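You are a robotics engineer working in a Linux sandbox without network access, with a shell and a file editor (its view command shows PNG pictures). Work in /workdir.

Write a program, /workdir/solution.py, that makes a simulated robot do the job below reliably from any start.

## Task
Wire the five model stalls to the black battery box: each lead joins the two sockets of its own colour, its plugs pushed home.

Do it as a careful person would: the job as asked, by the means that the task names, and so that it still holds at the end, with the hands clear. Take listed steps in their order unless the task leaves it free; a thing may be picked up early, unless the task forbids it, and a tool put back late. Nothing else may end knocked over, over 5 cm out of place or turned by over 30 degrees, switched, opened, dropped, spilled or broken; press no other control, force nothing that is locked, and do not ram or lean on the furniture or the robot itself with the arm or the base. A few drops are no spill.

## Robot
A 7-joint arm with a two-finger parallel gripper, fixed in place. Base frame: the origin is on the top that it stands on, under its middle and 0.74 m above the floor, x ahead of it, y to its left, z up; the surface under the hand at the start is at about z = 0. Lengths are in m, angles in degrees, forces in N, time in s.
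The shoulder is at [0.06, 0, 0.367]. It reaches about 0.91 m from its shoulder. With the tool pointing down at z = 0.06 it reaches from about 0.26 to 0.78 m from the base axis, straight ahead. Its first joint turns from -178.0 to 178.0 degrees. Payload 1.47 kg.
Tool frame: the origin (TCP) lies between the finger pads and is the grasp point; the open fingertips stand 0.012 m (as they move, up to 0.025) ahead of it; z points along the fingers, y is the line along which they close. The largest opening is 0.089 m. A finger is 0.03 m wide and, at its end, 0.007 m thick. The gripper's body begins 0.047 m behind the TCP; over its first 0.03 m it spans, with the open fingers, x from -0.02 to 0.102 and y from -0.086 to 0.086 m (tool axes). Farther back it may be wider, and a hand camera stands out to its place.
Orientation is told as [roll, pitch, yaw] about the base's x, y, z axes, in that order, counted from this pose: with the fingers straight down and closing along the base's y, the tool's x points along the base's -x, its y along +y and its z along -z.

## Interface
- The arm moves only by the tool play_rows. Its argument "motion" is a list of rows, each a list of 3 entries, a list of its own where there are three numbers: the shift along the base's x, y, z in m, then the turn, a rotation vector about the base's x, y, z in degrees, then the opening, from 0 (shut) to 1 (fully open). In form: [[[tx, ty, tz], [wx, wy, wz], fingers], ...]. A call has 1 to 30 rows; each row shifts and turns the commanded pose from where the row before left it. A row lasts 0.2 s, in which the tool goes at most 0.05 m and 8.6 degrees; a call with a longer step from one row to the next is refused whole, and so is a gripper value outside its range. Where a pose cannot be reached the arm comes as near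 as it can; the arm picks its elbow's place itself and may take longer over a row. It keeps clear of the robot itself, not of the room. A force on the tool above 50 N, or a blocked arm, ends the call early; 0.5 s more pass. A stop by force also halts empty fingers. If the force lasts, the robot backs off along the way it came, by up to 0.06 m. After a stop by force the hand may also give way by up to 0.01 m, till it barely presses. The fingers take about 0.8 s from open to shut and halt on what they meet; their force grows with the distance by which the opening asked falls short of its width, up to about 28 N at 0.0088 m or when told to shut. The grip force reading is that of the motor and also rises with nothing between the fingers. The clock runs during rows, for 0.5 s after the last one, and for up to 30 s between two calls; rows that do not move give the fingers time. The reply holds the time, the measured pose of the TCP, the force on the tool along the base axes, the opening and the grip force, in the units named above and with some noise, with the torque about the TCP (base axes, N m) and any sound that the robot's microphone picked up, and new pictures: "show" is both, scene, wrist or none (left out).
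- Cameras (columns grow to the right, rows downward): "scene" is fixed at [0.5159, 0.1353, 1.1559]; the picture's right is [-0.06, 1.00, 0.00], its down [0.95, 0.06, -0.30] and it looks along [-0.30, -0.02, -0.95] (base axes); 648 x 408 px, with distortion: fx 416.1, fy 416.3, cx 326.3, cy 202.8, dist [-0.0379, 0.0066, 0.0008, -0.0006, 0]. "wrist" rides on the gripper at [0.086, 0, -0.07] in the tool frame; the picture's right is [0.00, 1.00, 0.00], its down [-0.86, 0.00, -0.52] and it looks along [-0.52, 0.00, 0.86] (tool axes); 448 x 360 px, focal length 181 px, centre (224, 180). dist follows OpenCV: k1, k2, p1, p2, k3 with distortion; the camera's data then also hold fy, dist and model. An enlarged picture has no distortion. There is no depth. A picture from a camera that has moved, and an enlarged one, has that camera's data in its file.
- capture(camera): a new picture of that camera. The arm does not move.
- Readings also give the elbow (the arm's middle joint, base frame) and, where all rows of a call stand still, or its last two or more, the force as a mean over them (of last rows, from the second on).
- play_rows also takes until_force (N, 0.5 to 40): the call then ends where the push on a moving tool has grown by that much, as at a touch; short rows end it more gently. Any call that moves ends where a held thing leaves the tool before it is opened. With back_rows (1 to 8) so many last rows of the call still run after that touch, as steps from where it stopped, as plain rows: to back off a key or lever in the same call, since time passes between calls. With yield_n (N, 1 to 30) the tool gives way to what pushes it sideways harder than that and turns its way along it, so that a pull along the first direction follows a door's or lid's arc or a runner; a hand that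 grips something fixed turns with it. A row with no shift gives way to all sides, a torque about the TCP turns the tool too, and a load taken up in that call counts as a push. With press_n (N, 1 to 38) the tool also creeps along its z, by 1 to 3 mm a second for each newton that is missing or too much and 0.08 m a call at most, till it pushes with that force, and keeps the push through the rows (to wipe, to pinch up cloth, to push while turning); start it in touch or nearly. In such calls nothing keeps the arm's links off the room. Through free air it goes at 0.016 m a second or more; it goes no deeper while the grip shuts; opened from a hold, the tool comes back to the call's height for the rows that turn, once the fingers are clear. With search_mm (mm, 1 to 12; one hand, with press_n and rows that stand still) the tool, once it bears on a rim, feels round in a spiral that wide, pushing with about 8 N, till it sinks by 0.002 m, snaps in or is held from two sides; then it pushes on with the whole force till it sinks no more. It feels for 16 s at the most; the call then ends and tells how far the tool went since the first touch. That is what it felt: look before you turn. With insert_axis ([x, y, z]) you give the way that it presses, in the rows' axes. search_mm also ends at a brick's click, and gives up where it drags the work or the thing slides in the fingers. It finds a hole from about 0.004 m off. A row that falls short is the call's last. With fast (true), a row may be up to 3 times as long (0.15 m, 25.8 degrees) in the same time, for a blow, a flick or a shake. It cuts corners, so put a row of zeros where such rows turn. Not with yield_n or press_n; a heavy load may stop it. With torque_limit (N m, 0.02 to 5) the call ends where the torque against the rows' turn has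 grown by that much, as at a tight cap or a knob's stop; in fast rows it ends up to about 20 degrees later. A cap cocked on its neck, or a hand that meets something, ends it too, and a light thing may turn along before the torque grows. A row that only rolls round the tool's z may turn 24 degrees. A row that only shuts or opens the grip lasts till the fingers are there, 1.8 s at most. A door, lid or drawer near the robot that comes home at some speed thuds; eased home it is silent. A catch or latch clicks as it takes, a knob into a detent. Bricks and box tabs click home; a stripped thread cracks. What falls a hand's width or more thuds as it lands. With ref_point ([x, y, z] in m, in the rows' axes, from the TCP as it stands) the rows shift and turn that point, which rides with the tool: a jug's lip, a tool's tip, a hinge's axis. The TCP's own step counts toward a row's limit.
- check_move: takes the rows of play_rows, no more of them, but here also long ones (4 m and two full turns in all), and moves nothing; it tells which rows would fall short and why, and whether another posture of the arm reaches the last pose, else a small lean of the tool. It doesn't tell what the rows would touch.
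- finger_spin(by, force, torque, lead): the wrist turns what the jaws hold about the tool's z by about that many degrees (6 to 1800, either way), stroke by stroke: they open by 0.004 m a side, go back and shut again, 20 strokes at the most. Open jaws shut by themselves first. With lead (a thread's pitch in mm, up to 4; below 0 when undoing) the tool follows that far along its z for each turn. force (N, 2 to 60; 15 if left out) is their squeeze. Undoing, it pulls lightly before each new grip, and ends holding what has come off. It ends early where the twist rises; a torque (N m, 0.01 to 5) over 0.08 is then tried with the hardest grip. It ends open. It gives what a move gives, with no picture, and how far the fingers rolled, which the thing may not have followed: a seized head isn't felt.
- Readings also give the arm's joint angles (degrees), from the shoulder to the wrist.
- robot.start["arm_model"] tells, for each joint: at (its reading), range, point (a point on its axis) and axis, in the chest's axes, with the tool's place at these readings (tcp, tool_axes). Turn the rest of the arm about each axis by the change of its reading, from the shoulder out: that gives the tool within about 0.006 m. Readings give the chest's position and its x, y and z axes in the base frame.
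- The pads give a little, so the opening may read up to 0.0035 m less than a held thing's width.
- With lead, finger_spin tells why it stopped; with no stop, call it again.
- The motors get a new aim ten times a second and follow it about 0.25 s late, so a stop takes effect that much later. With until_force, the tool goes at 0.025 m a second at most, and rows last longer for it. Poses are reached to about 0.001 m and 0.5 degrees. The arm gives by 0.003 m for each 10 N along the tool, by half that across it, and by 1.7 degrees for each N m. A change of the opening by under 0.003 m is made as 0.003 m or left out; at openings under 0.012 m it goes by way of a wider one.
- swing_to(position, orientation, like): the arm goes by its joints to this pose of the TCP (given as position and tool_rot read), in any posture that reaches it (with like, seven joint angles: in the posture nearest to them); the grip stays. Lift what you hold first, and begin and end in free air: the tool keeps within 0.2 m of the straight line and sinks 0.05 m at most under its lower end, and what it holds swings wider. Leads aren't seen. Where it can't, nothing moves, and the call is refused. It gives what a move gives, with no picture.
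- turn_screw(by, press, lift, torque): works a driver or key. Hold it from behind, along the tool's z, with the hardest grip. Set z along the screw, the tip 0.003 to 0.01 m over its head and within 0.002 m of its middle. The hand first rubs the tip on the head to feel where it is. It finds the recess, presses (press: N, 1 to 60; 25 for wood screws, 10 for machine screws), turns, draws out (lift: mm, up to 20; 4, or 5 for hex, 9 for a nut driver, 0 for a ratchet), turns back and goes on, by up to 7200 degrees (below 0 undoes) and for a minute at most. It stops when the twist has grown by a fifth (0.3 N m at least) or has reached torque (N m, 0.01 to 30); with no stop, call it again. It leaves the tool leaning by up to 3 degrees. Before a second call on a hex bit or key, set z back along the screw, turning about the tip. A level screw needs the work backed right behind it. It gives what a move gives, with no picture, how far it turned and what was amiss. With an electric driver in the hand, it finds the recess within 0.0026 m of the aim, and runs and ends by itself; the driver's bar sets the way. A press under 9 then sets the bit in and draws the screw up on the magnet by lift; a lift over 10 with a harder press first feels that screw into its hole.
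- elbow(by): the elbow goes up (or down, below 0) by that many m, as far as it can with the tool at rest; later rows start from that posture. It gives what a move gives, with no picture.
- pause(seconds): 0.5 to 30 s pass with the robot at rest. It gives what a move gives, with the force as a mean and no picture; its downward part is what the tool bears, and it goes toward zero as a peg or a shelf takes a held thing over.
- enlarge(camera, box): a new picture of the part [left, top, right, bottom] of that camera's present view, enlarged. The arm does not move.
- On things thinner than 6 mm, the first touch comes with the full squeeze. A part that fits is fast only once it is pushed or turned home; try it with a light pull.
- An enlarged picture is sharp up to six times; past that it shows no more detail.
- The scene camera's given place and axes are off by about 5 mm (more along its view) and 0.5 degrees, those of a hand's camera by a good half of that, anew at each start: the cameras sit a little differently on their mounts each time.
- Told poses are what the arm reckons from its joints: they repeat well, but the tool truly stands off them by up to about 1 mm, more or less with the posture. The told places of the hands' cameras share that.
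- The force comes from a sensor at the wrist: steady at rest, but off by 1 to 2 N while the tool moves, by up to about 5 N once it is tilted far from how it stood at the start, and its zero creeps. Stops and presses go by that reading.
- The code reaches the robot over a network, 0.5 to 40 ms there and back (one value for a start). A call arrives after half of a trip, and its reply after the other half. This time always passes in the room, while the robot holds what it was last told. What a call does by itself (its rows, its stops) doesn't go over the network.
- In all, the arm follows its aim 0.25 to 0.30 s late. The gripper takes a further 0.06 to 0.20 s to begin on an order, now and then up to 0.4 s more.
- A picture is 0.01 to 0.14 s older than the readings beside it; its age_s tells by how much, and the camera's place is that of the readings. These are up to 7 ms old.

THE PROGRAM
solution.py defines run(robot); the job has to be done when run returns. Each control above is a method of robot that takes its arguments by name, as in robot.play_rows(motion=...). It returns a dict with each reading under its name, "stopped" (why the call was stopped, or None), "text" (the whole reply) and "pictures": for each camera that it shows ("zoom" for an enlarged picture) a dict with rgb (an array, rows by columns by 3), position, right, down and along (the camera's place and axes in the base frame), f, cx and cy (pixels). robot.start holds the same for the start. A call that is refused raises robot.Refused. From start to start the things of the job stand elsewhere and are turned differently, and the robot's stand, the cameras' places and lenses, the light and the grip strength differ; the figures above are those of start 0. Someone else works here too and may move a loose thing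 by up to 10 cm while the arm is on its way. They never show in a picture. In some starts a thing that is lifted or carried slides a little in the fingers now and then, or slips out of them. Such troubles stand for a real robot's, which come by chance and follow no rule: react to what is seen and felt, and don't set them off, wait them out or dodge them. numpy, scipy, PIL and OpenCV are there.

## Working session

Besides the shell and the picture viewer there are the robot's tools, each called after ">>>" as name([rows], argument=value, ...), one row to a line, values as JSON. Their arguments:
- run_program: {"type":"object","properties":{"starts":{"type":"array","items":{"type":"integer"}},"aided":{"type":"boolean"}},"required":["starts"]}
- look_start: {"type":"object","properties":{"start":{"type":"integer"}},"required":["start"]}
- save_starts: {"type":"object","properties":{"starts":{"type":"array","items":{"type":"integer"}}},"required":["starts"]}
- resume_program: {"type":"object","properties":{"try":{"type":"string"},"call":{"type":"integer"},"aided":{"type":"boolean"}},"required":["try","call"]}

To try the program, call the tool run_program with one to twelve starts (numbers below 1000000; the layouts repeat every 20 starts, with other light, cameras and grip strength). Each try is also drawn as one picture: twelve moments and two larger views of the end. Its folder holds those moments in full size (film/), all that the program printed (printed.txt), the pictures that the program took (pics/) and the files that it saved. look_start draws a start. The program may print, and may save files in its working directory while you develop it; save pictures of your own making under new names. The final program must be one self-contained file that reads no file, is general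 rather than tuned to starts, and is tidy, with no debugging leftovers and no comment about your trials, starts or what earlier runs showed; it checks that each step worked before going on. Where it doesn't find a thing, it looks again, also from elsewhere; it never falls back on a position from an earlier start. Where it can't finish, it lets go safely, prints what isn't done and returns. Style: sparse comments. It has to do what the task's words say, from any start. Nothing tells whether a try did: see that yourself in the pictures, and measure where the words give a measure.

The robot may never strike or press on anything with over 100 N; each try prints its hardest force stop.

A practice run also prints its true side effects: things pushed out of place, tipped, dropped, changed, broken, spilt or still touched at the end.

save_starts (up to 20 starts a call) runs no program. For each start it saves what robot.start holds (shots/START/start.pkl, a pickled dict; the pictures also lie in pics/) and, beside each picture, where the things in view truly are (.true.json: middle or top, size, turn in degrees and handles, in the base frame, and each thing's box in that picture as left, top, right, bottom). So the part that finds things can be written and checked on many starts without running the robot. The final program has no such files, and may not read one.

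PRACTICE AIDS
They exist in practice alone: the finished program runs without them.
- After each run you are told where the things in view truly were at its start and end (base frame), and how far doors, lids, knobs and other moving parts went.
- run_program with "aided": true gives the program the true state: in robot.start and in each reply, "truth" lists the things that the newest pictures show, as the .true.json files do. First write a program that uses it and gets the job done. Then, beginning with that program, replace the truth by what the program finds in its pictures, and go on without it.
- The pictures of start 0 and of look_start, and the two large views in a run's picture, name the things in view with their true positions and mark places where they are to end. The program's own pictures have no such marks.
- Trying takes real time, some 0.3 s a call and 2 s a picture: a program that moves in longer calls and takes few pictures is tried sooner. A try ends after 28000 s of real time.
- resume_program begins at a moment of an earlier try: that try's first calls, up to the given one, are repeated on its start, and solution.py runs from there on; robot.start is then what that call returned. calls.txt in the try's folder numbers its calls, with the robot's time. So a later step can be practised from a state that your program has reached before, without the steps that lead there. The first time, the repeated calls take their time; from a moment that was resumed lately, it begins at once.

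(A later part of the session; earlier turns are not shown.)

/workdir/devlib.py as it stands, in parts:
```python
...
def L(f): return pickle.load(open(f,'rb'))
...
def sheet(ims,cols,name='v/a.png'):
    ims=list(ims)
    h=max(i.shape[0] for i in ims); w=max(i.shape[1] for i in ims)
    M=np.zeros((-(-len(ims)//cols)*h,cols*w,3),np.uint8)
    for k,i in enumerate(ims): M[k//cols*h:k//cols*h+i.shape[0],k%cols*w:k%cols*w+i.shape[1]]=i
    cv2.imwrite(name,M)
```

View /workdir/v/a.png

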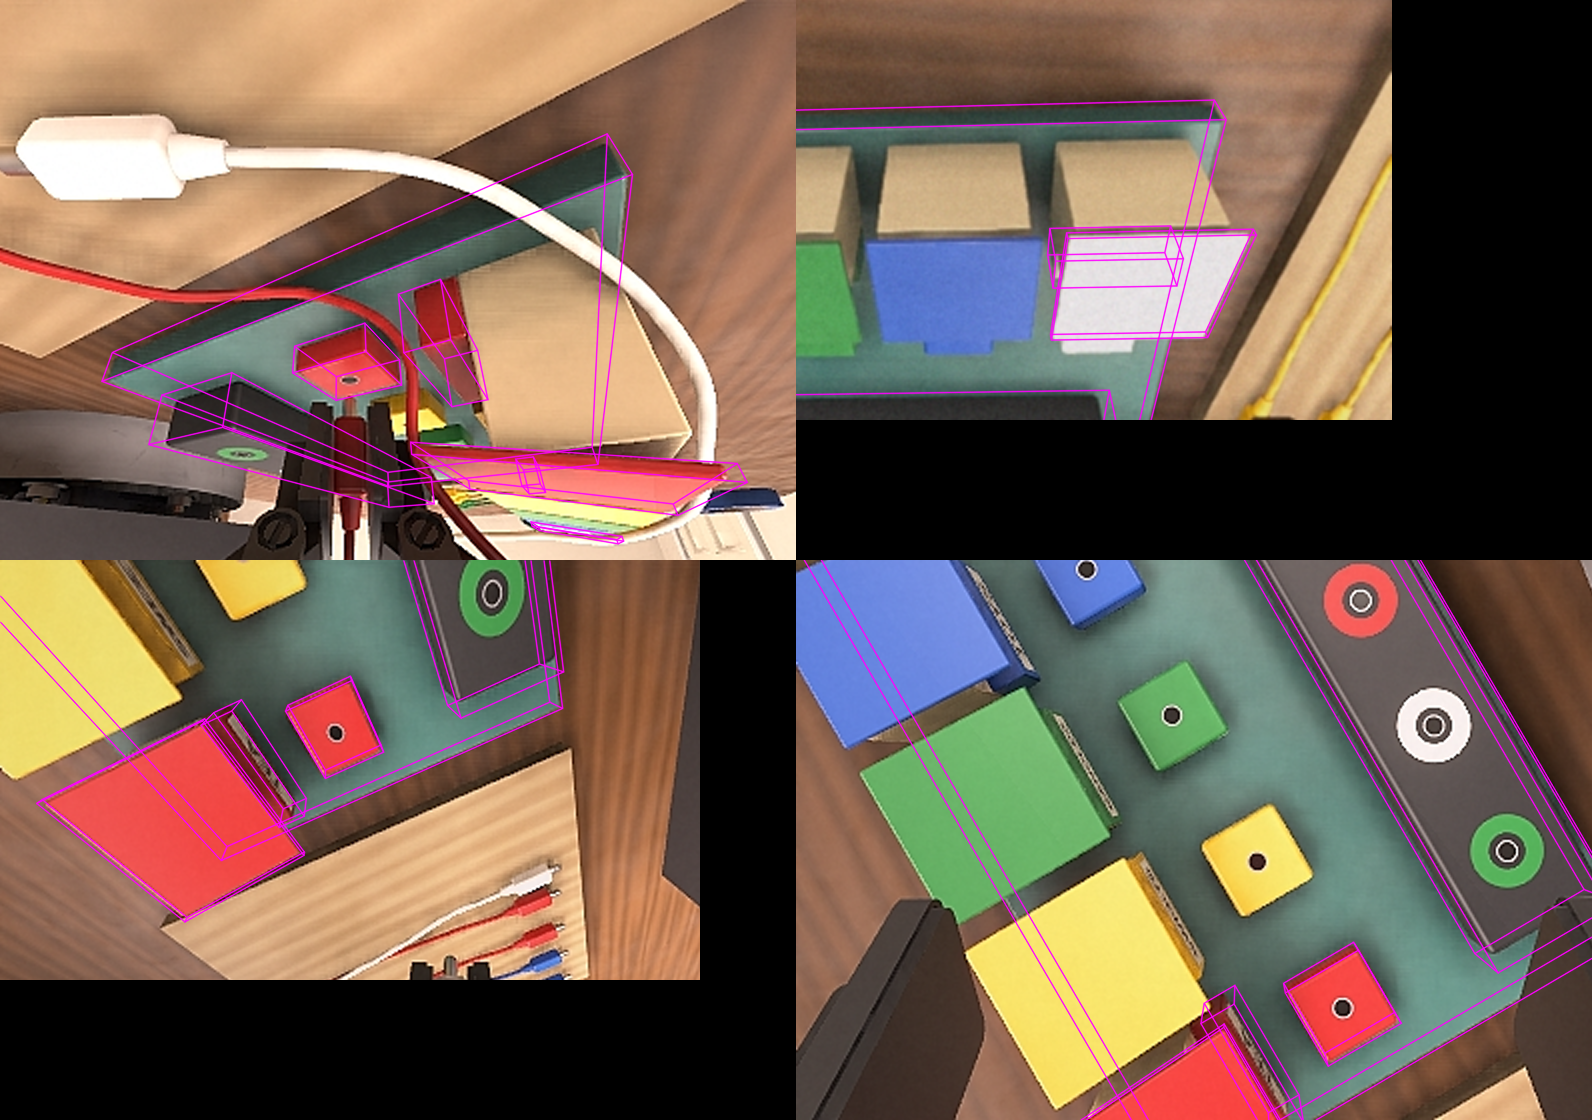

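```bash
cd /workdir && ls && wc -l src/*.py && cat src/kin.py src/arm.py
```

```text
base.py
devlib.py
exp1.py
exp2.py
geo.py
mont.py
order.txt
pics
runs
shots
solution.py
src
start0
t1.py
t2.py
t_col.py
t_kin.py
topview.py
v
   86 src/arm.py
   17 src/dev.py
   95 src/kin.py
  190 src/see.py
  388 total
import numpy as np
import cv2
from scipy.optimize import least_squares
from scipy.spatial.transform import Rotation

UP = np.array([0.0, 0.0, 1.0])
TOOL_DOWN = np.diag([-1.0, 1.0, -1.0])


def unit(v):
    return v / np.linalg.norm(v, axis=-1, keepdims=True)


def heading(deg):
    a = np.radians(deg)
    return np.stack([np.cos(a), np.sin(a), np.zeros_like(a)], -1)


def bearing(v):
    return np.degrees(np.arctan2(v[..., 1], v[..., 0]))


def wrap(deg):
    return (deg + 180.0) % 360.0 - 180.0


def tool_axes(side, lean):
    """Hand with its camera toward the bearing `side`, the fingers swung that way by `lean`."""
    return Rotation.from_euler("yz", [lean, side - 180.0], degrees=True).as_matrix() @ TOOL_DOWN


class Kinematics:
    def __init__(self, start):
        model = start["arm_model"]
        chest = np.array(start["chest position"])
        self.zero = np.radians(model["at"])
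        self.low, self.high = np.radians(model["range"]).T
        self.points = np.array(model["point"]) + chest
        self.axes = unit(np.array(model["axis"]))
        self.tcp = np.array(model["tcp"]) + chest
        self.tool = np.array(model["tool_axes"]).T
        self.skew = np.array([np.cross(np.eye(3), a) for a in self.axes])

    def forward(self, q):
        n = len(q)
        rot, shift = np.tile(np.eye(3), (n, 1, 1)), np.zeros((n, 3))
        points, axes = np.empty((n, 7, 3)), np.empty((n, 7, 3))
        for j in range(7):
            points[:, j] = rot @ self.points[j] + shift
            axes[:, j] = rot @ self.axes[j]
            a = (q[:, j] - self.zero[j])[:, None, None]
            k = self.skew[j]
            rot = rot @ (np.eye(3) + np.sin(a) * k + (1 - np.cos(a)) * (k @ k))
            shift = points[:, j] - rot @ self.points[j]
        return rot @ self.tcp + shift, rot @ self.tool, points, axes

    def follow(self, q, places, turns, rounds, settle=0.0):
        """Joints near q that reach the poses, and by how much they miss."""
        for k in range(rounds + 1):
            tcp, rot, points, axes = self.forward(q)
            twist = Rotation.from_matrix(turns @ rot.transpose(0, 2, 1)).as_rotvec()
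            error = np.hstack([places - tcp, 0.2 * twist])
            if k == rounds:
                return q, np.linalg.norm(error, axis=1)
            jac = np.concatenate([np.cross(axes, tcp[:, None] - points), 0.2 * axes], 2)
            room = np.minimum(q - self.low, self.high - q)
            drift = 0.5 * np.sign(self.low + self.high - 2 * q) * np.clip(0.15 - room, 0, None)
            drift[:, 2] -= settle * q[:, 2] * (k < rounds - 3)
            weighted = np.clip(room / 0.1, 0.05, 1.0)[:, :, None] * jac
            gram = jac.transpose(0, 2, 1) @ weighted + 2e-5 * np.eye(6)
            rest = error - np.einsum("nji,nj->ni", jac, drift)
            step = (weighted @ np.linalg.solve(gram, rest[:, :, None]))[:, :, 0] + drift
            step /= np.maximum(1.0, np.abs(step).max(1, keepdims=True) / 0.3)
            q = np.clip(q + step, self.low + 0.01, self.high - 0.01)

    def postures(self, places, turns):
        """An elbow-up posture for each pose, and its cost (infinite where there is none)."""
        n = len(places)
        wrist = places - 0.25 * turns[:, :, 2]
        out = bearing(wrist - self.points[0])
        level = np.cross(turns[:, :, 1], UP)
        last = wrap(out - bearing(level) - 180.0)
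        seeds = np.tile([0.0, 20.0, 0.0, 130.0, 0.0, 60.0, 0.0], (3, n, 1))
        seeds[:, :, 0] = out
        seeds[:, :, 6] = np.clip([last, last - 360.0, last + 360.0], -165, 165)
        q, miss = self.follow(np.radians(seeds.reshape(-1, 7)), np.tile(places, (3, 1)),
                              np.tile(turns, (3, 1, 1)), 30, settle=0.15)
        cost = np.where(miss < 0.001, self.strain(q), np.inf).reshape(3, n)
        best = cost.argmin(0)
        return q.reshape(3, n, 7)[best, np.arange(n)], cost.min(0)

    def strain(self, q):
        deg = np.degrees(q)
        return ((deg[:, 2] / 60) ** 2 + (deg[:, 4] / 90) ** 2 + np.clip((deg[:, 3] - 150) / 15, 0, None) ** 2
                + np.clip((25 - deg[:, 5]) / 20, 0, None) ** 2)


class Arm:
    """Keeps the commanded pose and turns poses into rows."""

    def __init__(self, robot):
        self.robot = robot
        self.kin = Kinematics(robot.start)
        self.grip = 1.0
        self.note(robot.start)
        self.rebase()

    def note(self, reply):
        self.state = reply
        self.q = np.radians(reply["joint angles"])
        self.tcp = np.array(reply["position"])
        self.axes = Rotation.from_euler("xyz", reply["tool_rot"], degrees=True).as_matrix() @ TOOL_DOWN
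        self.force = np.array(reply.get("mean force", reply["ft_force"]))
        return reply

    def rebase(self):
        self.place, self.turn = self.tcp.copy(), self.axes.copy()

    def rows(self, poses, step=0.04, swing=7.0, start=None):
        rows = []
        place, turn = start or (self.place, self.turn)
        for next_place, next_turn in poses:
            shift = next_place - place
            twist = Rotation.from_matrix(next_turn @ turn.T).as_rotvec(degrees=True)
            n = int(max(1, np.ceil(np.linalg.norm(shift) / step), np.ceil(np.linalg.norm(twist) / swing)))
            rows += [[(shift / n).tolist(), (twist / n).tolist(), self.grip]] * n
            place, turn = next_place, next_turn
        return rows

    def play(self, poses, step=0.04, **options):
        """Runs through the poses; true if the last one was reached without a stop."""
        rows = self.rows(poses, step)
        for k in range(0, len(rows), 30):
            reply = self.note(self.robot.play_rows(motion=rows[k:k + 30], **options))
            if reply["stopped"]:
                self.rebase()
                return False
        self.place, self.turn = np.array(poses[-1][0]), poses[-1][1]
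        off = Rotation.from_matrix(self.turn @ self.axes.T).magnitude()
        if np.linalg.norm(self.place - self.tcp) > 0.012 or off > 0.06:
            self.rebase()
            return False
        return True

    def line(self, place, turn=None, **options):
        return self.play([(np.asarray(place, float), self.turn if turn is None else turn)], **options)

    def fingers(self, width):
        self.grip = float(np.clip(width / 0.0887, 0.0, 1.0))
        self.note(self.robot.play_rows(motion=[[[0, 0, 0], [0, 0, 0], self.grip]]))
        return self.state["opening"]

    def arc(self, q_from, start, q_to, end):
        """Poses along the straight way in joint space, bent to meet both ends exactly."""
        n = int(np.clip(np.abs(q_to - q_from).max() / 0.11, 2, 28))
        t = np.linspace(0, 1, n + 1)[:, None]
        q = q_from + t * (q_to - q_from)
        tcp, rot, _, _ = self.kin.forward(q)
        tcp += (1 - t) * (start[0] - tcp[0]) + t * (end[0] - tcp[-1])
        tcp[:, 2] = np.maximum(tcp[:, 2], (start[0][2] + t * (end[0][2] - start[0][2]))[:, 0])
        return list(zip(tcp[1:-1], rot[1:-1])) + [end], q

    def travel(self, place, turn):
        place = np.asarray(place, float)
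        q, cost = self.kin.postures(place[None], turn[None])
        poses, _ = self.arc(self.q, (self.place, self.turn), q[0], (place, turn))
        ok = self.play(poses)
        print('travel', place.round(3), np.degrees(q[0]).round(0), cost.round(2), self.state['joint angles'], ok, self.state['stopped'])
        return ok

    def swing(self, place, turn, q):
        angles = Rotation.from_matrix(turn @ TOOL_DOWN).as_euler("xyz", degrees=True)
        try:
            reply = self.robot.swing_to(position=list(map(float, place)), orientation=angles.tolist(),
                                        like=np.degrees(q).tolist())
        except self.robot.Refused as e:
            print('refused', e)
            return False
        self.note(reply)
        self.rebase()
        return not reply["stopped"] and np.linalg.norm(self.tcp - place) < 0.005
```

```bash
cd /workdir && cat src/see.py src/dev.py devlib.py && cat t1.py && cat exp1.py exp2.py
```

```text
COLOURS = ("white", "red", "yellow", "green", "blue")
LENS = np.array([0.086, 0.0, -0.07])
WHOLE = (0, 0, 448, 360)


def ramp(x, zero, one):
    return np.clip((x - zero) / (one - zero), 0.0, 1.0)


def corners(x, y, z):
    return np.array([[a, b, c] for a in x for b in y for c in z])


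def disc(radius, size=None):
    n = int(np.ceil(size or radius))
    r = np.hypot(*np.mgrid[-n:n + 1, -n:n + 1])
    return np.float32(np.clip(radius + 0.5 - r, 0, 1))


def ring_mean(image, inner, outer):
    kernel = disc(outer) - (disc(inner, outer) if inner else 0)
    return cv2.filter2D(image, -1, kernel / kernel.sum(), borderType=cv2.BORDER_CONSTANT)


def tints_of(rgb):
    """How much each pixel looks like each lead colour, from 0 to 1."""
    hue, sat, val = cv2.split(cv2.cvtColor(cv2.GaussianBlur(np.float32(rgb) / 255, (0, 0), 0.6), cv2.COLOR_RGB2HSV))
    hue = (hue + 60) % 360 - 60
    lit = ramp(val * sat, 0.06, 0.12)
    return {
        "white": ramp(sat, 0.27, 0.15) * ramp(val, 0.45, 0.58),
        "red": lit * ramp(hue - 20 * (sat - 0.6), 11, 6) * ramp(hue, -30, -20) * ramp(sat, 0.33, 0.45),
        "yellow": lit * ramp(hue + 30 * (sat - 0.4), 43, 49) * ramp(hue, 85, 72) * ramp(sat, 0.2, 0.3),
        "green": lit * ramp(hue, 72, 90) * ramp(hue, 152, 142) * ramp(sat, 0.15, 0.25),
        "blue": lit * ramp(hue, 195, 207) * ramp(hue, 255, 242) * ramp(sat, 0.22, 0.36),
    }


def finger_boxes(opening):
    """Boxes (x, y, z ranges in the tool frame) that hold the finger on the +y side."""
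    half = opening / 2
    tip = 0.025 - 0.013 * (opening / 0.089) ** 2
    return [((-0.0155, 0.0155), (half, half + 0.0075), (tip - 0.046, tip)),
            ((-0.009, 0.009), (half, half + 0.0145), (tip - 0.046, tip - 0.008)),
            ((-0.013, 0.013), (half, half + 0.026), (tip - 0.06, tip - 0.038)),
            ((-0.012, 0.012), (half, 0.062 + 0.27 * opening), (tip - 0.09, tip - 0.06))]


class View:
    """A picture of the hand camera, with the camera's place corrected by `mount`."""

    def __init__(self, picture, tcp, tool, opening, mount):
        self.rgb = picture["rgb"]
        self.tcp, self.tool, self.opening = tcp, tool, opening
        self.told_origin = np.array(picture["position"], float)
        self.told_axes = np.column_stack([picture[k] for k in ("right", "down", "along")])
        self.f = picture["f"]
        self.centre = np.array([picture["cx"], picture["cy"]]) - 0.5
        self.set_mount(mount)
        self.clear = self.clear_of_hand()
        self.bare_tints = tints_of(self.rgb)
        self.tints = {c: t * self.clear for c, t in self.bare_tints.items()}

    def set_mount(self, mount):
        self.origin = self.told_origin + self.told_axes @ mount[:3]
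        self.axes = self.told_axes @ Rotation.from_rotvec(mount[3:]).as_matrix()

    def depth(self, points):
        return (points - self.origin) @ self.axes[:, 2]

    def project(self, points):
        d = (points - self.origin) @ self.axes
        return self.centre + self.f * d[..., :2] / np.maximum(d[..., 2:], 0.004)

    def ray(self, pixel):
        d = (np.asarray(pixel, float) - self.centre) / self.f
        return unit(d @ self.axes[:, :2].T + self.axes[:, 2])

    def on_level(self, pixel, z):
        ray = self.ray(pixel)
        return self.origin + ray * (z - self.origin[2]) / ray[..., 2:]

    def sample(self, image, points):
        pixel = np.float32(self.project(points))
        shape = pixel.shape[:-1]
        pixel = pixel.reshape(1, -1, 2) if len(shape) != 2 else pixel
        return cv2.remap(image, pixel[..., 0], pixel[..., 1], cv2.INTER_LINEAR).reshape(shape + image.shape[2:])

    def clear_of_hand(self):
        clear = np.ones(self.rgb.shape[:2], np.float32)
        boxes = [corners(*b) * [1, s, 1] for b in finger_boxes(self.opening) for s in (-1, 1)]
        for box in boxes + [corners((-0.03, 0.028), (-0.058, 0.058), (-0.075, -0.044))]:
            pixel = np.clip(self.project(self.tcp + box @ self.tool.T), -5000, 5000)
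            cv2.fillConvexPoly(clear, cv2.convexHull(np.int32(pixel)), 0.0)
        return clear


def grid(low, high, cell, z):
    x, y = np.meshgrid(np.arange(low[0], high[0], cell), np.arange(low[1], high[1], cell), indexing="ij")
    return np.dstack([x, y, np.full_like(x, z)])


def plan_view(views, layer, points):
    """Mean of a layer of the views at the points, over the views that show each point."""
    total = sum(v.sample(layer(v) * v.clear, points) for v in views)
    seen = sum(v.sample(v.clear, points) for v in views)
    return total / np.maximum(seen, 0.5)


# The model in its own frame: x from the battery box to the stalls, y along the rows.
SLOTS = np.arange(-2, 3)
BOX_HOLES = np.array([[-0.070, 0.052 * k, 0.042] for k in SLOTS])
STALL_HOLES = np.array([[0.010, 0.064 * k, 0.028] for k in SLOTS])
HOLES = np.vstack([BOX_HOLES, STALL_HOLES])
ROOFS = np.array([[0.073, 0.064 * k, 0.075] for k in SLOTS])


def placed(points, pose):
    c, s = np.cos(pose[2]), np.sin(pose[2])
    return points @ np.array([[c, s, 0], [-s, c, 0], [0, 0, 1]]) + [pose[0], pose[1], 0.0]


def unplaced(points, pose):
    return placed(points - [pose[0], pose[1], 0.0], (0.0, 0.0, -pose[2]))


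def find_model(views):
    """Rough pose of the model, from its rows of coloured rings, blocks and roofs, and how well it fits."""
    low, high, cell = np.array([-0.05, -0.6]), np.array([0.7, 0.7]), 0.003
    parts = []
    for spots, inner, outer, rim in ((BOX_HOLES, 0.006, 0.012, 0.024), (STALL_HOLES, 0, 0.014, 0.03),
                                     (ROOFS, 0, 0.025, 0.05)):
        points = grid(low, high, cell, spots[0, 2])
        answers = []
        for colour in COLOURS:
            tint = plan_view(views, lambda v: v.tints[colour], points)
            answers.append(ring_mean(tint, inner / cell, outer / cell)
                           - ring_mean(tint, 1.35 * outer / cell, rim / cell))
        parts.append((spots, np.pad(np.clip(np.max(answers, 0), 0, 0.7), 60)))
    rows, cols = points.shape[:2]
    best = (0.0, None)
    for yaw in np.radians(np.arange(-90, 90, 1.5)):
        score = np.zeros((rows, cols), np.float32)
        for spots, answer in parts:
            for i, j in np.int32(np.round(placed(spots, (0, 0, yaw))[:, :2] / cell)) + 60:
                score += answer[i:i + rows, j:j + cols]
        i, j = np.unravel_index(score.argmax(), score.shape)
        if score[i, j] / 15 > best[0]:
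            best = (score[i, j] / 15, np.array([*(low + cell * np.array([i, j])), yaw]))
    return best[1], best[0]


def find_hole(view, place, on_box, reach):
    """The socket's centre, on the level of `place` and within `reach` of it, or None."""
    cell = 0.0004
    span = (0.017 if on_box else 0.009) / cell
    n = int(np.ceil(span)) + int(reach / cell)
    points = grid((-n, -n), (n + 1, n + 1), 1, 0) * cell + place
    rgb = view.sample(np.float32(view.rgb), points)
    if on_box:
        feature = rgb.max(2)
        pattern = disc(0.012 / cell, span) - disc(0.0063 / cell, span)
    else:
        middle = rgb[n - 25:n + 26, n - 25:n + 26].reshape(-1, 3)
        feature = np.minimum(np.linalg.norm(rgb - np.median(middle, 0), axis=2), 70).astype(np.float32)
        pattern = disc(0.0037 / cell, span)
    match = cv2.matchTemplate(feature, pattern, cv2.TM_CCOEFF_NORMED)
    i, j = np.unravel_index(match.argmax(), match.shape)
    if match[i, j] < 0.6 or not (0 < i < len(match) - 1 and 0 < j < len(match) - 1):
        return None
    fine = [(a - c) / (2 * (a - 2 * b + c) - 1e-9) for a, b, c in (match[i - 1:i + 2, j], match[i, j - 1:j + 2])]
    found = place + cell * np.array([i + fine[0] - len(match) // 2, j + fine[1] - len(match) // 2, 0])
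    around = found + span * cell * heading(np.arange(0, 360, 45))
    return found if view.sample(view.clear, around).min() > 0.5 else None


def sight_holes(views, pose, reach, skip=()):
    sights = []
    for view in views:
        for k, place in enumerate(placed(HOLES, pose)):
            found = None if k in skip else find_hole(view, place, k < 5, reach)
            if found is not None:
                sights.append((view, k, view.project(found)))
    return sights


def misses(sights, holes):
    return np.array([(v.project(holes[k]) - pixel) * v.depth(holes[k]) / v.f for v, k, pixel in sights])


import pickle
np.set_printoptions(precision=4, suppress=True, linewidth=170)
def snap(a, name, cam='wrist', box=None):
    d = a.robot.capture(camera=cam) if box is None else a.robot.enlarge(camera=cam, box=box)
    pic = dict(list(d['pictures'].values())[0]); pic['tcp'] = a.tcp; pic['R'] = a.axes; pic['opening'] = a.state['opening']; pic['truth'] = d.get('truth')
    pickle.dump(pic, open(name + '.pkl', 'wb')); cv2.imwrite(name + '.png', pic['rgb'][..., ::-1])
    return pic
def shot(a, n, X, r=80):
    p = a.robot.start['pictures']['scene']
    d = np.array(X) - p['position']; z = d @ p['along']
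    u, v = p['cx'] + p['f'] * (d @ p['right']) / z, p['cy'] + p['f'] * (d @ p['down']) / z
    u = min(max(u, r), 648 - r); v = min(max(v, r*.63), 408 - r*.63)
    return snap(a, n, 'scene', [int(u - r), int(v - r * .63), int(u + r), int(v + r * .63)])
def brief(d):
    return ' | '.join(l for l in d['text'].split('\n') if not l.startswith(('chest', 'elbow', 'joint', 'truth')))[:600]
import pickle,glob,sys,time
src=''.join(open(f'src/{n}.py').read() for n in open('order.txt').read().split())
exec(compile(src,'all','exec'))
np.set_printoptions(precision=4,suppress=True,linewidth=170)
def L(f): return pickle.load(open(f,'rb'))
def V(f,mount=np.zeros(6)):
    p=L(f); v=View(p,p['tcp'],p['R'],p['opening'],mount); v.truth=p.get('truth'); return v
PAL={'white':(255,255,255),'red':(0,0,255),'yellow':(0,255,255),'green':(0,255,0),'blue':(255,60,0)}
def tintpic(v):
    o=sum(v.tints[c][...,None]*np.array(PAL[c]) for c in COLOURS)+(1-v.clear)[...,None]*np.array([80,0,80])
    return np.uint8(np.clip(o,0,255))
def sheet(ims,cols,name='v/a.png'):
    ims=list(ims)
    h=max(i.shape[0] for i in ims); w=max(i.shape[1] for i in ims)
    M=np.zeros((-(-len(ims)//cols)*h,cols*w,3),np.uint8)
    for k,i in enumerate(ims): M[k//cols*h:k//cols*h+i.shape[0],k%cols*w:k%cols*w+i.shape[1]]=i
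    cv2.imwrite(name,M)
from devlib import *
ims=[]
for f in '007_start1/a 007_start12/d 007_start19/a 007_start19/dz0 007_start27/gz0 007_start0/fz0 007_start4/cz0 007_start0/b 006_start0/p1g0'.split():
    ims.append(tintpic(V(f'runs/{f}.pkl')))
sheet(ims,3)
data=[]
for s in [0,1,4,12,19,27]:
    r=f'runs/007_start{s}/'
    t=time.time(); pose,sc=find_model([V(r+'a.pkl'),V(r+'b.pkl')])
    vs=[V(r+n+'.pkl') for n in 'a b c d cz0 dz0 e f fz0'.split()]
    si=sight_holes(vs,pose,0.012); m=misses(si,placed(HOLES,pose))
    print(s,pose[:2],np.degrees(pose[2]).round(1),round(sc,2),round(time.time()-t,1),len(si),np.abs(m).max())
    data.append((pose,vs,si))
def res(x):
    H=np.vstack([[[-0.07,x[0]*k,x[1]] for k in SLOTS],[[x[2],x[3]*k,x[4]] for k in SLOTS]]); out=[]
    for i,(pose,vs,si) in enumerate(data):
        y=x[5+9*i:14+9*i]
        for v in vs: v.set_mount(y[:6])
        out+= [misses(si,placed(H,y[6:])).ravel()/0.0005, y[:3]/0.003, y[3:6]/0.005]
    return np.concatenate(out)
x0=np.concatenate([[0.052,0.043,0.01,0.064,0.029]]+[np.r_[np.zeros(6),d[0]] for d in data])
o=least_squares(res,x0,loss='soft_l1',x_scale=0.001)
print(o.x[:5]); print(o.x[5:].reshape(-1,9)); print(np.percentile(np.abs(o.fun),[50,90,99,100])*0.5)


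def run(robot):
    a = Arm(robot)
    M = np.array([0.275, -0.05, 0])
    box = {c: M + [-0.07, 0.052 * (i - 2), 0.042] for i, c in enumerate('blue yellow red white green'.split())}
    stall = {c: M + [0.01, 0.064 * (i - 2), 0.028] for i, c in enumerate('white blue green yellow red'.split())}
    known = {}
    def truth(col):
        t = [t for t in robot.capture(camera='scene')['truth'] if t['name'] == col + ' plug']
        return t
    def pick(c, yaw, tag):
        u = heading(yaw); R = tool_axes(yaw, 60); P = c - 0.0173 * u + 0.0195 * UP
        a.grip = 0.028 / 0.0887
        a.travel(P + [0, 0, 0.1], R); snap(a, tag + 'g0')
        a.line(P + [0, 0, 0.004]); a.line(P - [0, 0, 0.004], step=0.002, until_force=3); print('touch', a.tcp - P)
        a.line(a.tcp + [0, 0, 0.0008]); print('grip', a.fingers(0))
        a.line(P + [0, 0, 0.12]); snap(a, tag + 'g1z', 'wrist', [168, 165, 280, 255])
    def insert(S, phi, tag):
        h = heading(phi); R = tool_axes(phi, -30)
        P = S + 0.0195 * h + (0.0173 + 0.023) * UP
        a.travel(P + [0, 0, 0.08], R); snap(a, tag + 'i0')
        a.line(P + [0, 0, 0.006]); snap(a, tag + 'i1'); snap(a, tag + 'i1z', 'wrist', [168, 150, 280, 240])
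        a.line(P + [0, 0, -0.014], step=0.002, until_force=3); print('touch', a.tcp - P, brief(a.state)); snap(a, tag + 'i2z', 'wrist', [168, 150, 280, 240])
        a.note(robot.play_rows(motion=[[[0, 0, 0], [0, 0, 0], 0]] * 10, press_n=30, search_mm=4, insert_axis=[0, 0, -1])); a.rebase()
        print('press', a.tcp - P, brief(a.state)); snap(a, tag + 'i3z', 'wrist', [168, 150, 280, 240])
        a.fingers(0.026); print('open', a.tcp - P, brief(a.state)); snap(a, tag + 'i4z', 'wrist', [168, 150, 280, 240])
        a.line(a.tcp - 0.04 * R[:, 2]); snap(a, tag + 'i5'); a.line(a.tcp + 0.1 * UP)
    def look(tag):
        a.travel([0.42, 0.45, 0.3], tool_axes(0, 0)); p = shot(a, tag, [0.27, 0.0, 0.02], 175)
        return p['truth']
    T = look('s0')
    for k, (col, S, phi) in enumerate([('white', box, 0), ('white', stall, 60), ('red', stall, 60), ('red', box, 0)]):
        ts = [t for t in T if t['name'] == col + ' plug']; print(ts)
        ts = [t for t in ts if t['tilt'] > 60 and t['tilt'] < 120]
        t = min(ts, key=lambda t: t['centre'][1])
        pick(np.array(t['centre']) + 0.001 * heading(t['yaw'] - 90), t['yaw'] - 90, f'p{k}')
        insert(S[col], phi, f'p{k}')
        T = look(f's{k + 1}')
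    print([t for t in T if 'plug' in t['name'] and t['name'][0] in 'wr'])


LENS = np.array([0.086, 0.0, -0.07])
def run(robot):
    import time
    a = Arm(robot)
    def view(tag, cam, side, lean, zooms=()):
        R = tool_axes(side, lean); P = np.array(cam) - R @ LENS
        q, c = a.kin.postures(P[None], R[None])
        ok = a.swing(P, R, q[0]); print(tag, ok, c, np.degrees(q[0]).round(0), a.state['joint angles'], a.state['time'])
        snap(a, tag)
        for k, b in enumerate(zooms): snap(a, f'{tag}z{k}', 'wrist', b)
    mid = [112, 90, 336, 270]
    view('a', [0.30, 0.20, 0.45], 150, 31)
    view('b', [0.30, -0.12, 0.45], -150, 31)
    view('c', [0.27, 0.08, 0.30], 120, 31, [mid])
    view('d', [0.27, -0.02, 0.30], -120, 31, [mid])
    view('e', [0.47, 0.03, 0.26], 0, -10, [[112, 30, 336, 210]])
    view('f', [0.25, 0.30, 0.20], 180, 31, [mid])
    view('g', [0.25, -0.24, 0.20], 180, 31, [mid])
```

```bash
cd /workdir && ls runs runs/007_start0 runs/006_start0 shots/0 shots/0/pics && python3 -c "
from devlib import *
ims=[]
for f in '007_start0/a 007_start0/b 007_start0/c 007_start0/f 007_start0/fz0 007_start0/gz0'.split():
    ims.append(L(f'runs/{f}.pkl')['rgb'][...,::-1])
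sheet(ims,3)
print(L('runs/007_start0/a.pkl')['truth'])
"
```

```text
runs:
002_start0
003_start0
004_start0
005_start0
006_start0
007_start0
007_start1
007_start12
007_start19
007_start27
007_start4

runs/006_start0:
calls.txt
film
film.png
p0g0.pkl
p0g0.png
p0g1z.pkl
p0g1z.png
p0i0.pkl
p0i0.png
p0i1.pkl
p0i1.png
p0i1z.pkl
p0i1z.png
p0i2z.pkl
p0i2z.png
p0i3z.pkl
p0i3z.png
p0i4z.pkl
p0i4z.png
p0i5.pkl
p0i5.png
p1g0.pkl
p1g0.png
p1g1z.pkl
p1g1z.png
p1i0.pkl
p1i0.png
p1i1.pkl
p1i1.png
p1i1z.pkl
p1i1z.png
p1i2z.pkl
p1i2z.png
p1i3z.pkl
p1i3z.png
p1i4z.pkl
p1i4z.png
p1i5.pkl
p1i5.png
p2g0.pkl
p2g0.png
p2g1z.pkl
p2g1z.png
p2i0.pkl
p2i0.png
p2i1.pkl
p2i1.png
p2i1z.pkl
p2i1z.png
p2i2z.pkl
p2i2z.png
p2i3z.pkl
p2i3z.png
p2i4z.pkl
p2i4z.png
p2i5.pkl
p2i5.png
p3g0.pkl
p3g0.png
p3g1z.pkl
p3g1z.png
p3i0.pkl
p3i0.png
p3i1.pkl
p3i1.png
p3i1z.pkl
p3i1z.png
p3i2z.pkl
p3i2z.png
p3i3z.pkl
p3i3z.png
p3i4z.pkl
p3i4z.png
p3i5.pkl
p3i5.png
pics
printed.txt
s0.pkl
s0.png
s1.pkl
s1.png
s2.pkl
s2.png
s3.pkl
s3.png
s4.pkl
s4.png
solution.py

runs/007_start0:
a.pkl
a.png
b.pkl
b.png
c.pkl
c.png
calls.txt
cz0.pkl
cz0.png
d.pkl
d.png
dz0.pkl
dz0.png
e.pkl
e.png
ez0.pkl
ez0.png
f.pkl
f.png
film
film.png
fz0.pkl
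fz0.png
g.pkl
g.png
gz0.pkl
gz0.png
pics
printed.txt
solution.py

shots/0:
pics
start.pkl

shots/0/pics:
000_scene.json
000_scene.png
000_scene.true.json
000_wrist.json
000_wrist.png
000_wrist.true.json
[{'name': 'red lead', 'centre': [0.331, 0.265, 0.016], 'corners': [[0.232, 0.286, 0.02], [0.232, 0.244, 0.02], [0.414, 0.246, 0.016], [0.414, 0.278, 0.016]], 'top_z': 0.02}, {'name': 'red plug', 'centre': [0.209, 0.286, 0.02], 'size': [0.012, 0.012, 0.048], 'yaw': -90.0, 'tilt': 90, 'foot_top_z': [0.014, 0.026]}, {'name': 'red plug', 'centre': [0.209, 0.244, 0.02], 'size': [0.012, 0.012, 0.048], 'yaw': -90.0, 'tilt': 90, 'foot_top_z': [0.014, 0.026]}, {'name': 'yellow lead', 'centre': [0.334, -0.32, 0.016], 'corners': [[0.234, -0.328, 0.02], [0.412, -0.347, 0.016], [0.419, -0.318, 0.016], [0.239, -0.286, 0.02]], 'top_z': 0.02}, {'name': 'yellow plug', 'centre': [0.217, -0.283, 0.02], 'size': [0.012, 0.012, 0.048], 'yaw': -98.0, 'tilt': 90, 'foot_top_z': [0.014, 0.026]}, {'name': 'yellow plug', 'centre': [0.211, -0.324, 0.02], 'size': [0.012, 0.012, 0.048], 'yaw': -98.0, 'tilt': 90, 'foot_top_z': [0.014, 0.026]}, {'name': 'green lead', 'centre': [0.323, -0.403, 0.016], 'corners': [[0.222, -0.411, 0.02], [0.403, -0.433, 0.016], [0.409, -0.405, 0.016], [0.228, -0.369, 0.02]], 'top_z': 0.02}, {'name': 'green plug', 'centre': [0.205, -0.366, 0.02], 'size': [0.012, 0.012, 0.048], 'yaw': -98.0, 'tilt': 90, 'foot_top_z': [0.014, 0.026]}, {'name': 'green plug', 'centre': [0.2, -0.408, 0.02], 'size': [0.012, 0.012, 0.048], 'yaw': -98.0, 'tilt': 90, 'foot_top_z': [0.014, 0.026]}, {'name': 'blue lead', 'centre': [0.331, 0.345, 0.016], 'corners': [[0.232, 0.366, 0.02], [0.232, 0.324, 0.02], [0.416, 0.33, 0.016], [0.417, 0.361, 0.016]], 'top_z': 0.02}, {'name': 'blue plug', 'centre': [0.209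, 0.366, 0.02], 'size': [0.012, 0.012, 0.048], 'yaw': -90.0, 'tilt': 90, 'foot_top_z': [0.014, 0.026]}, {'name': 'blue plug', 'centre': [0.209, 0.324, 0.02], 'size': [0.012, 0.012, 0.048], 'yaw': -90.0, 'tilt': 90, 'foot_top_z': [0.014, 0.026]}, {'name': 'white lead', 'centre': [0.331, 0.185, 0.016], 'corners': [[0.232, 0.206, 0.02], [0.232, 0.164, 0.02], [0.414, 0.167, 0.016], [0.414, 0.198, 0.016]], 'top_z': 0.02}, {'name': 'white plug', 'centre': [0.209, 0.206, 0.02], 'size': [0.012, 0.012, 0.048], 'yaw': -90.0, 'tilt': 90, 'foot_top_z': [0.014, 0.026]}, {'name': 'white plug', 'centre': [0.209, 0.164, 0.02], 'size': [0.012, 0.012, 0.048], 'yaw': -90.0, 'tilt': 90, 'foot_top_z': [0.014, 0.026]}, {'name': 'wide lead board', 'centre': [0.305, 0.265, 0.007], 'size': [0.25, 0.28, 0.014], 'yaw': -90.0, 'tilt': 0, 'foot_top_z': [0.0, 0.014]}]
```

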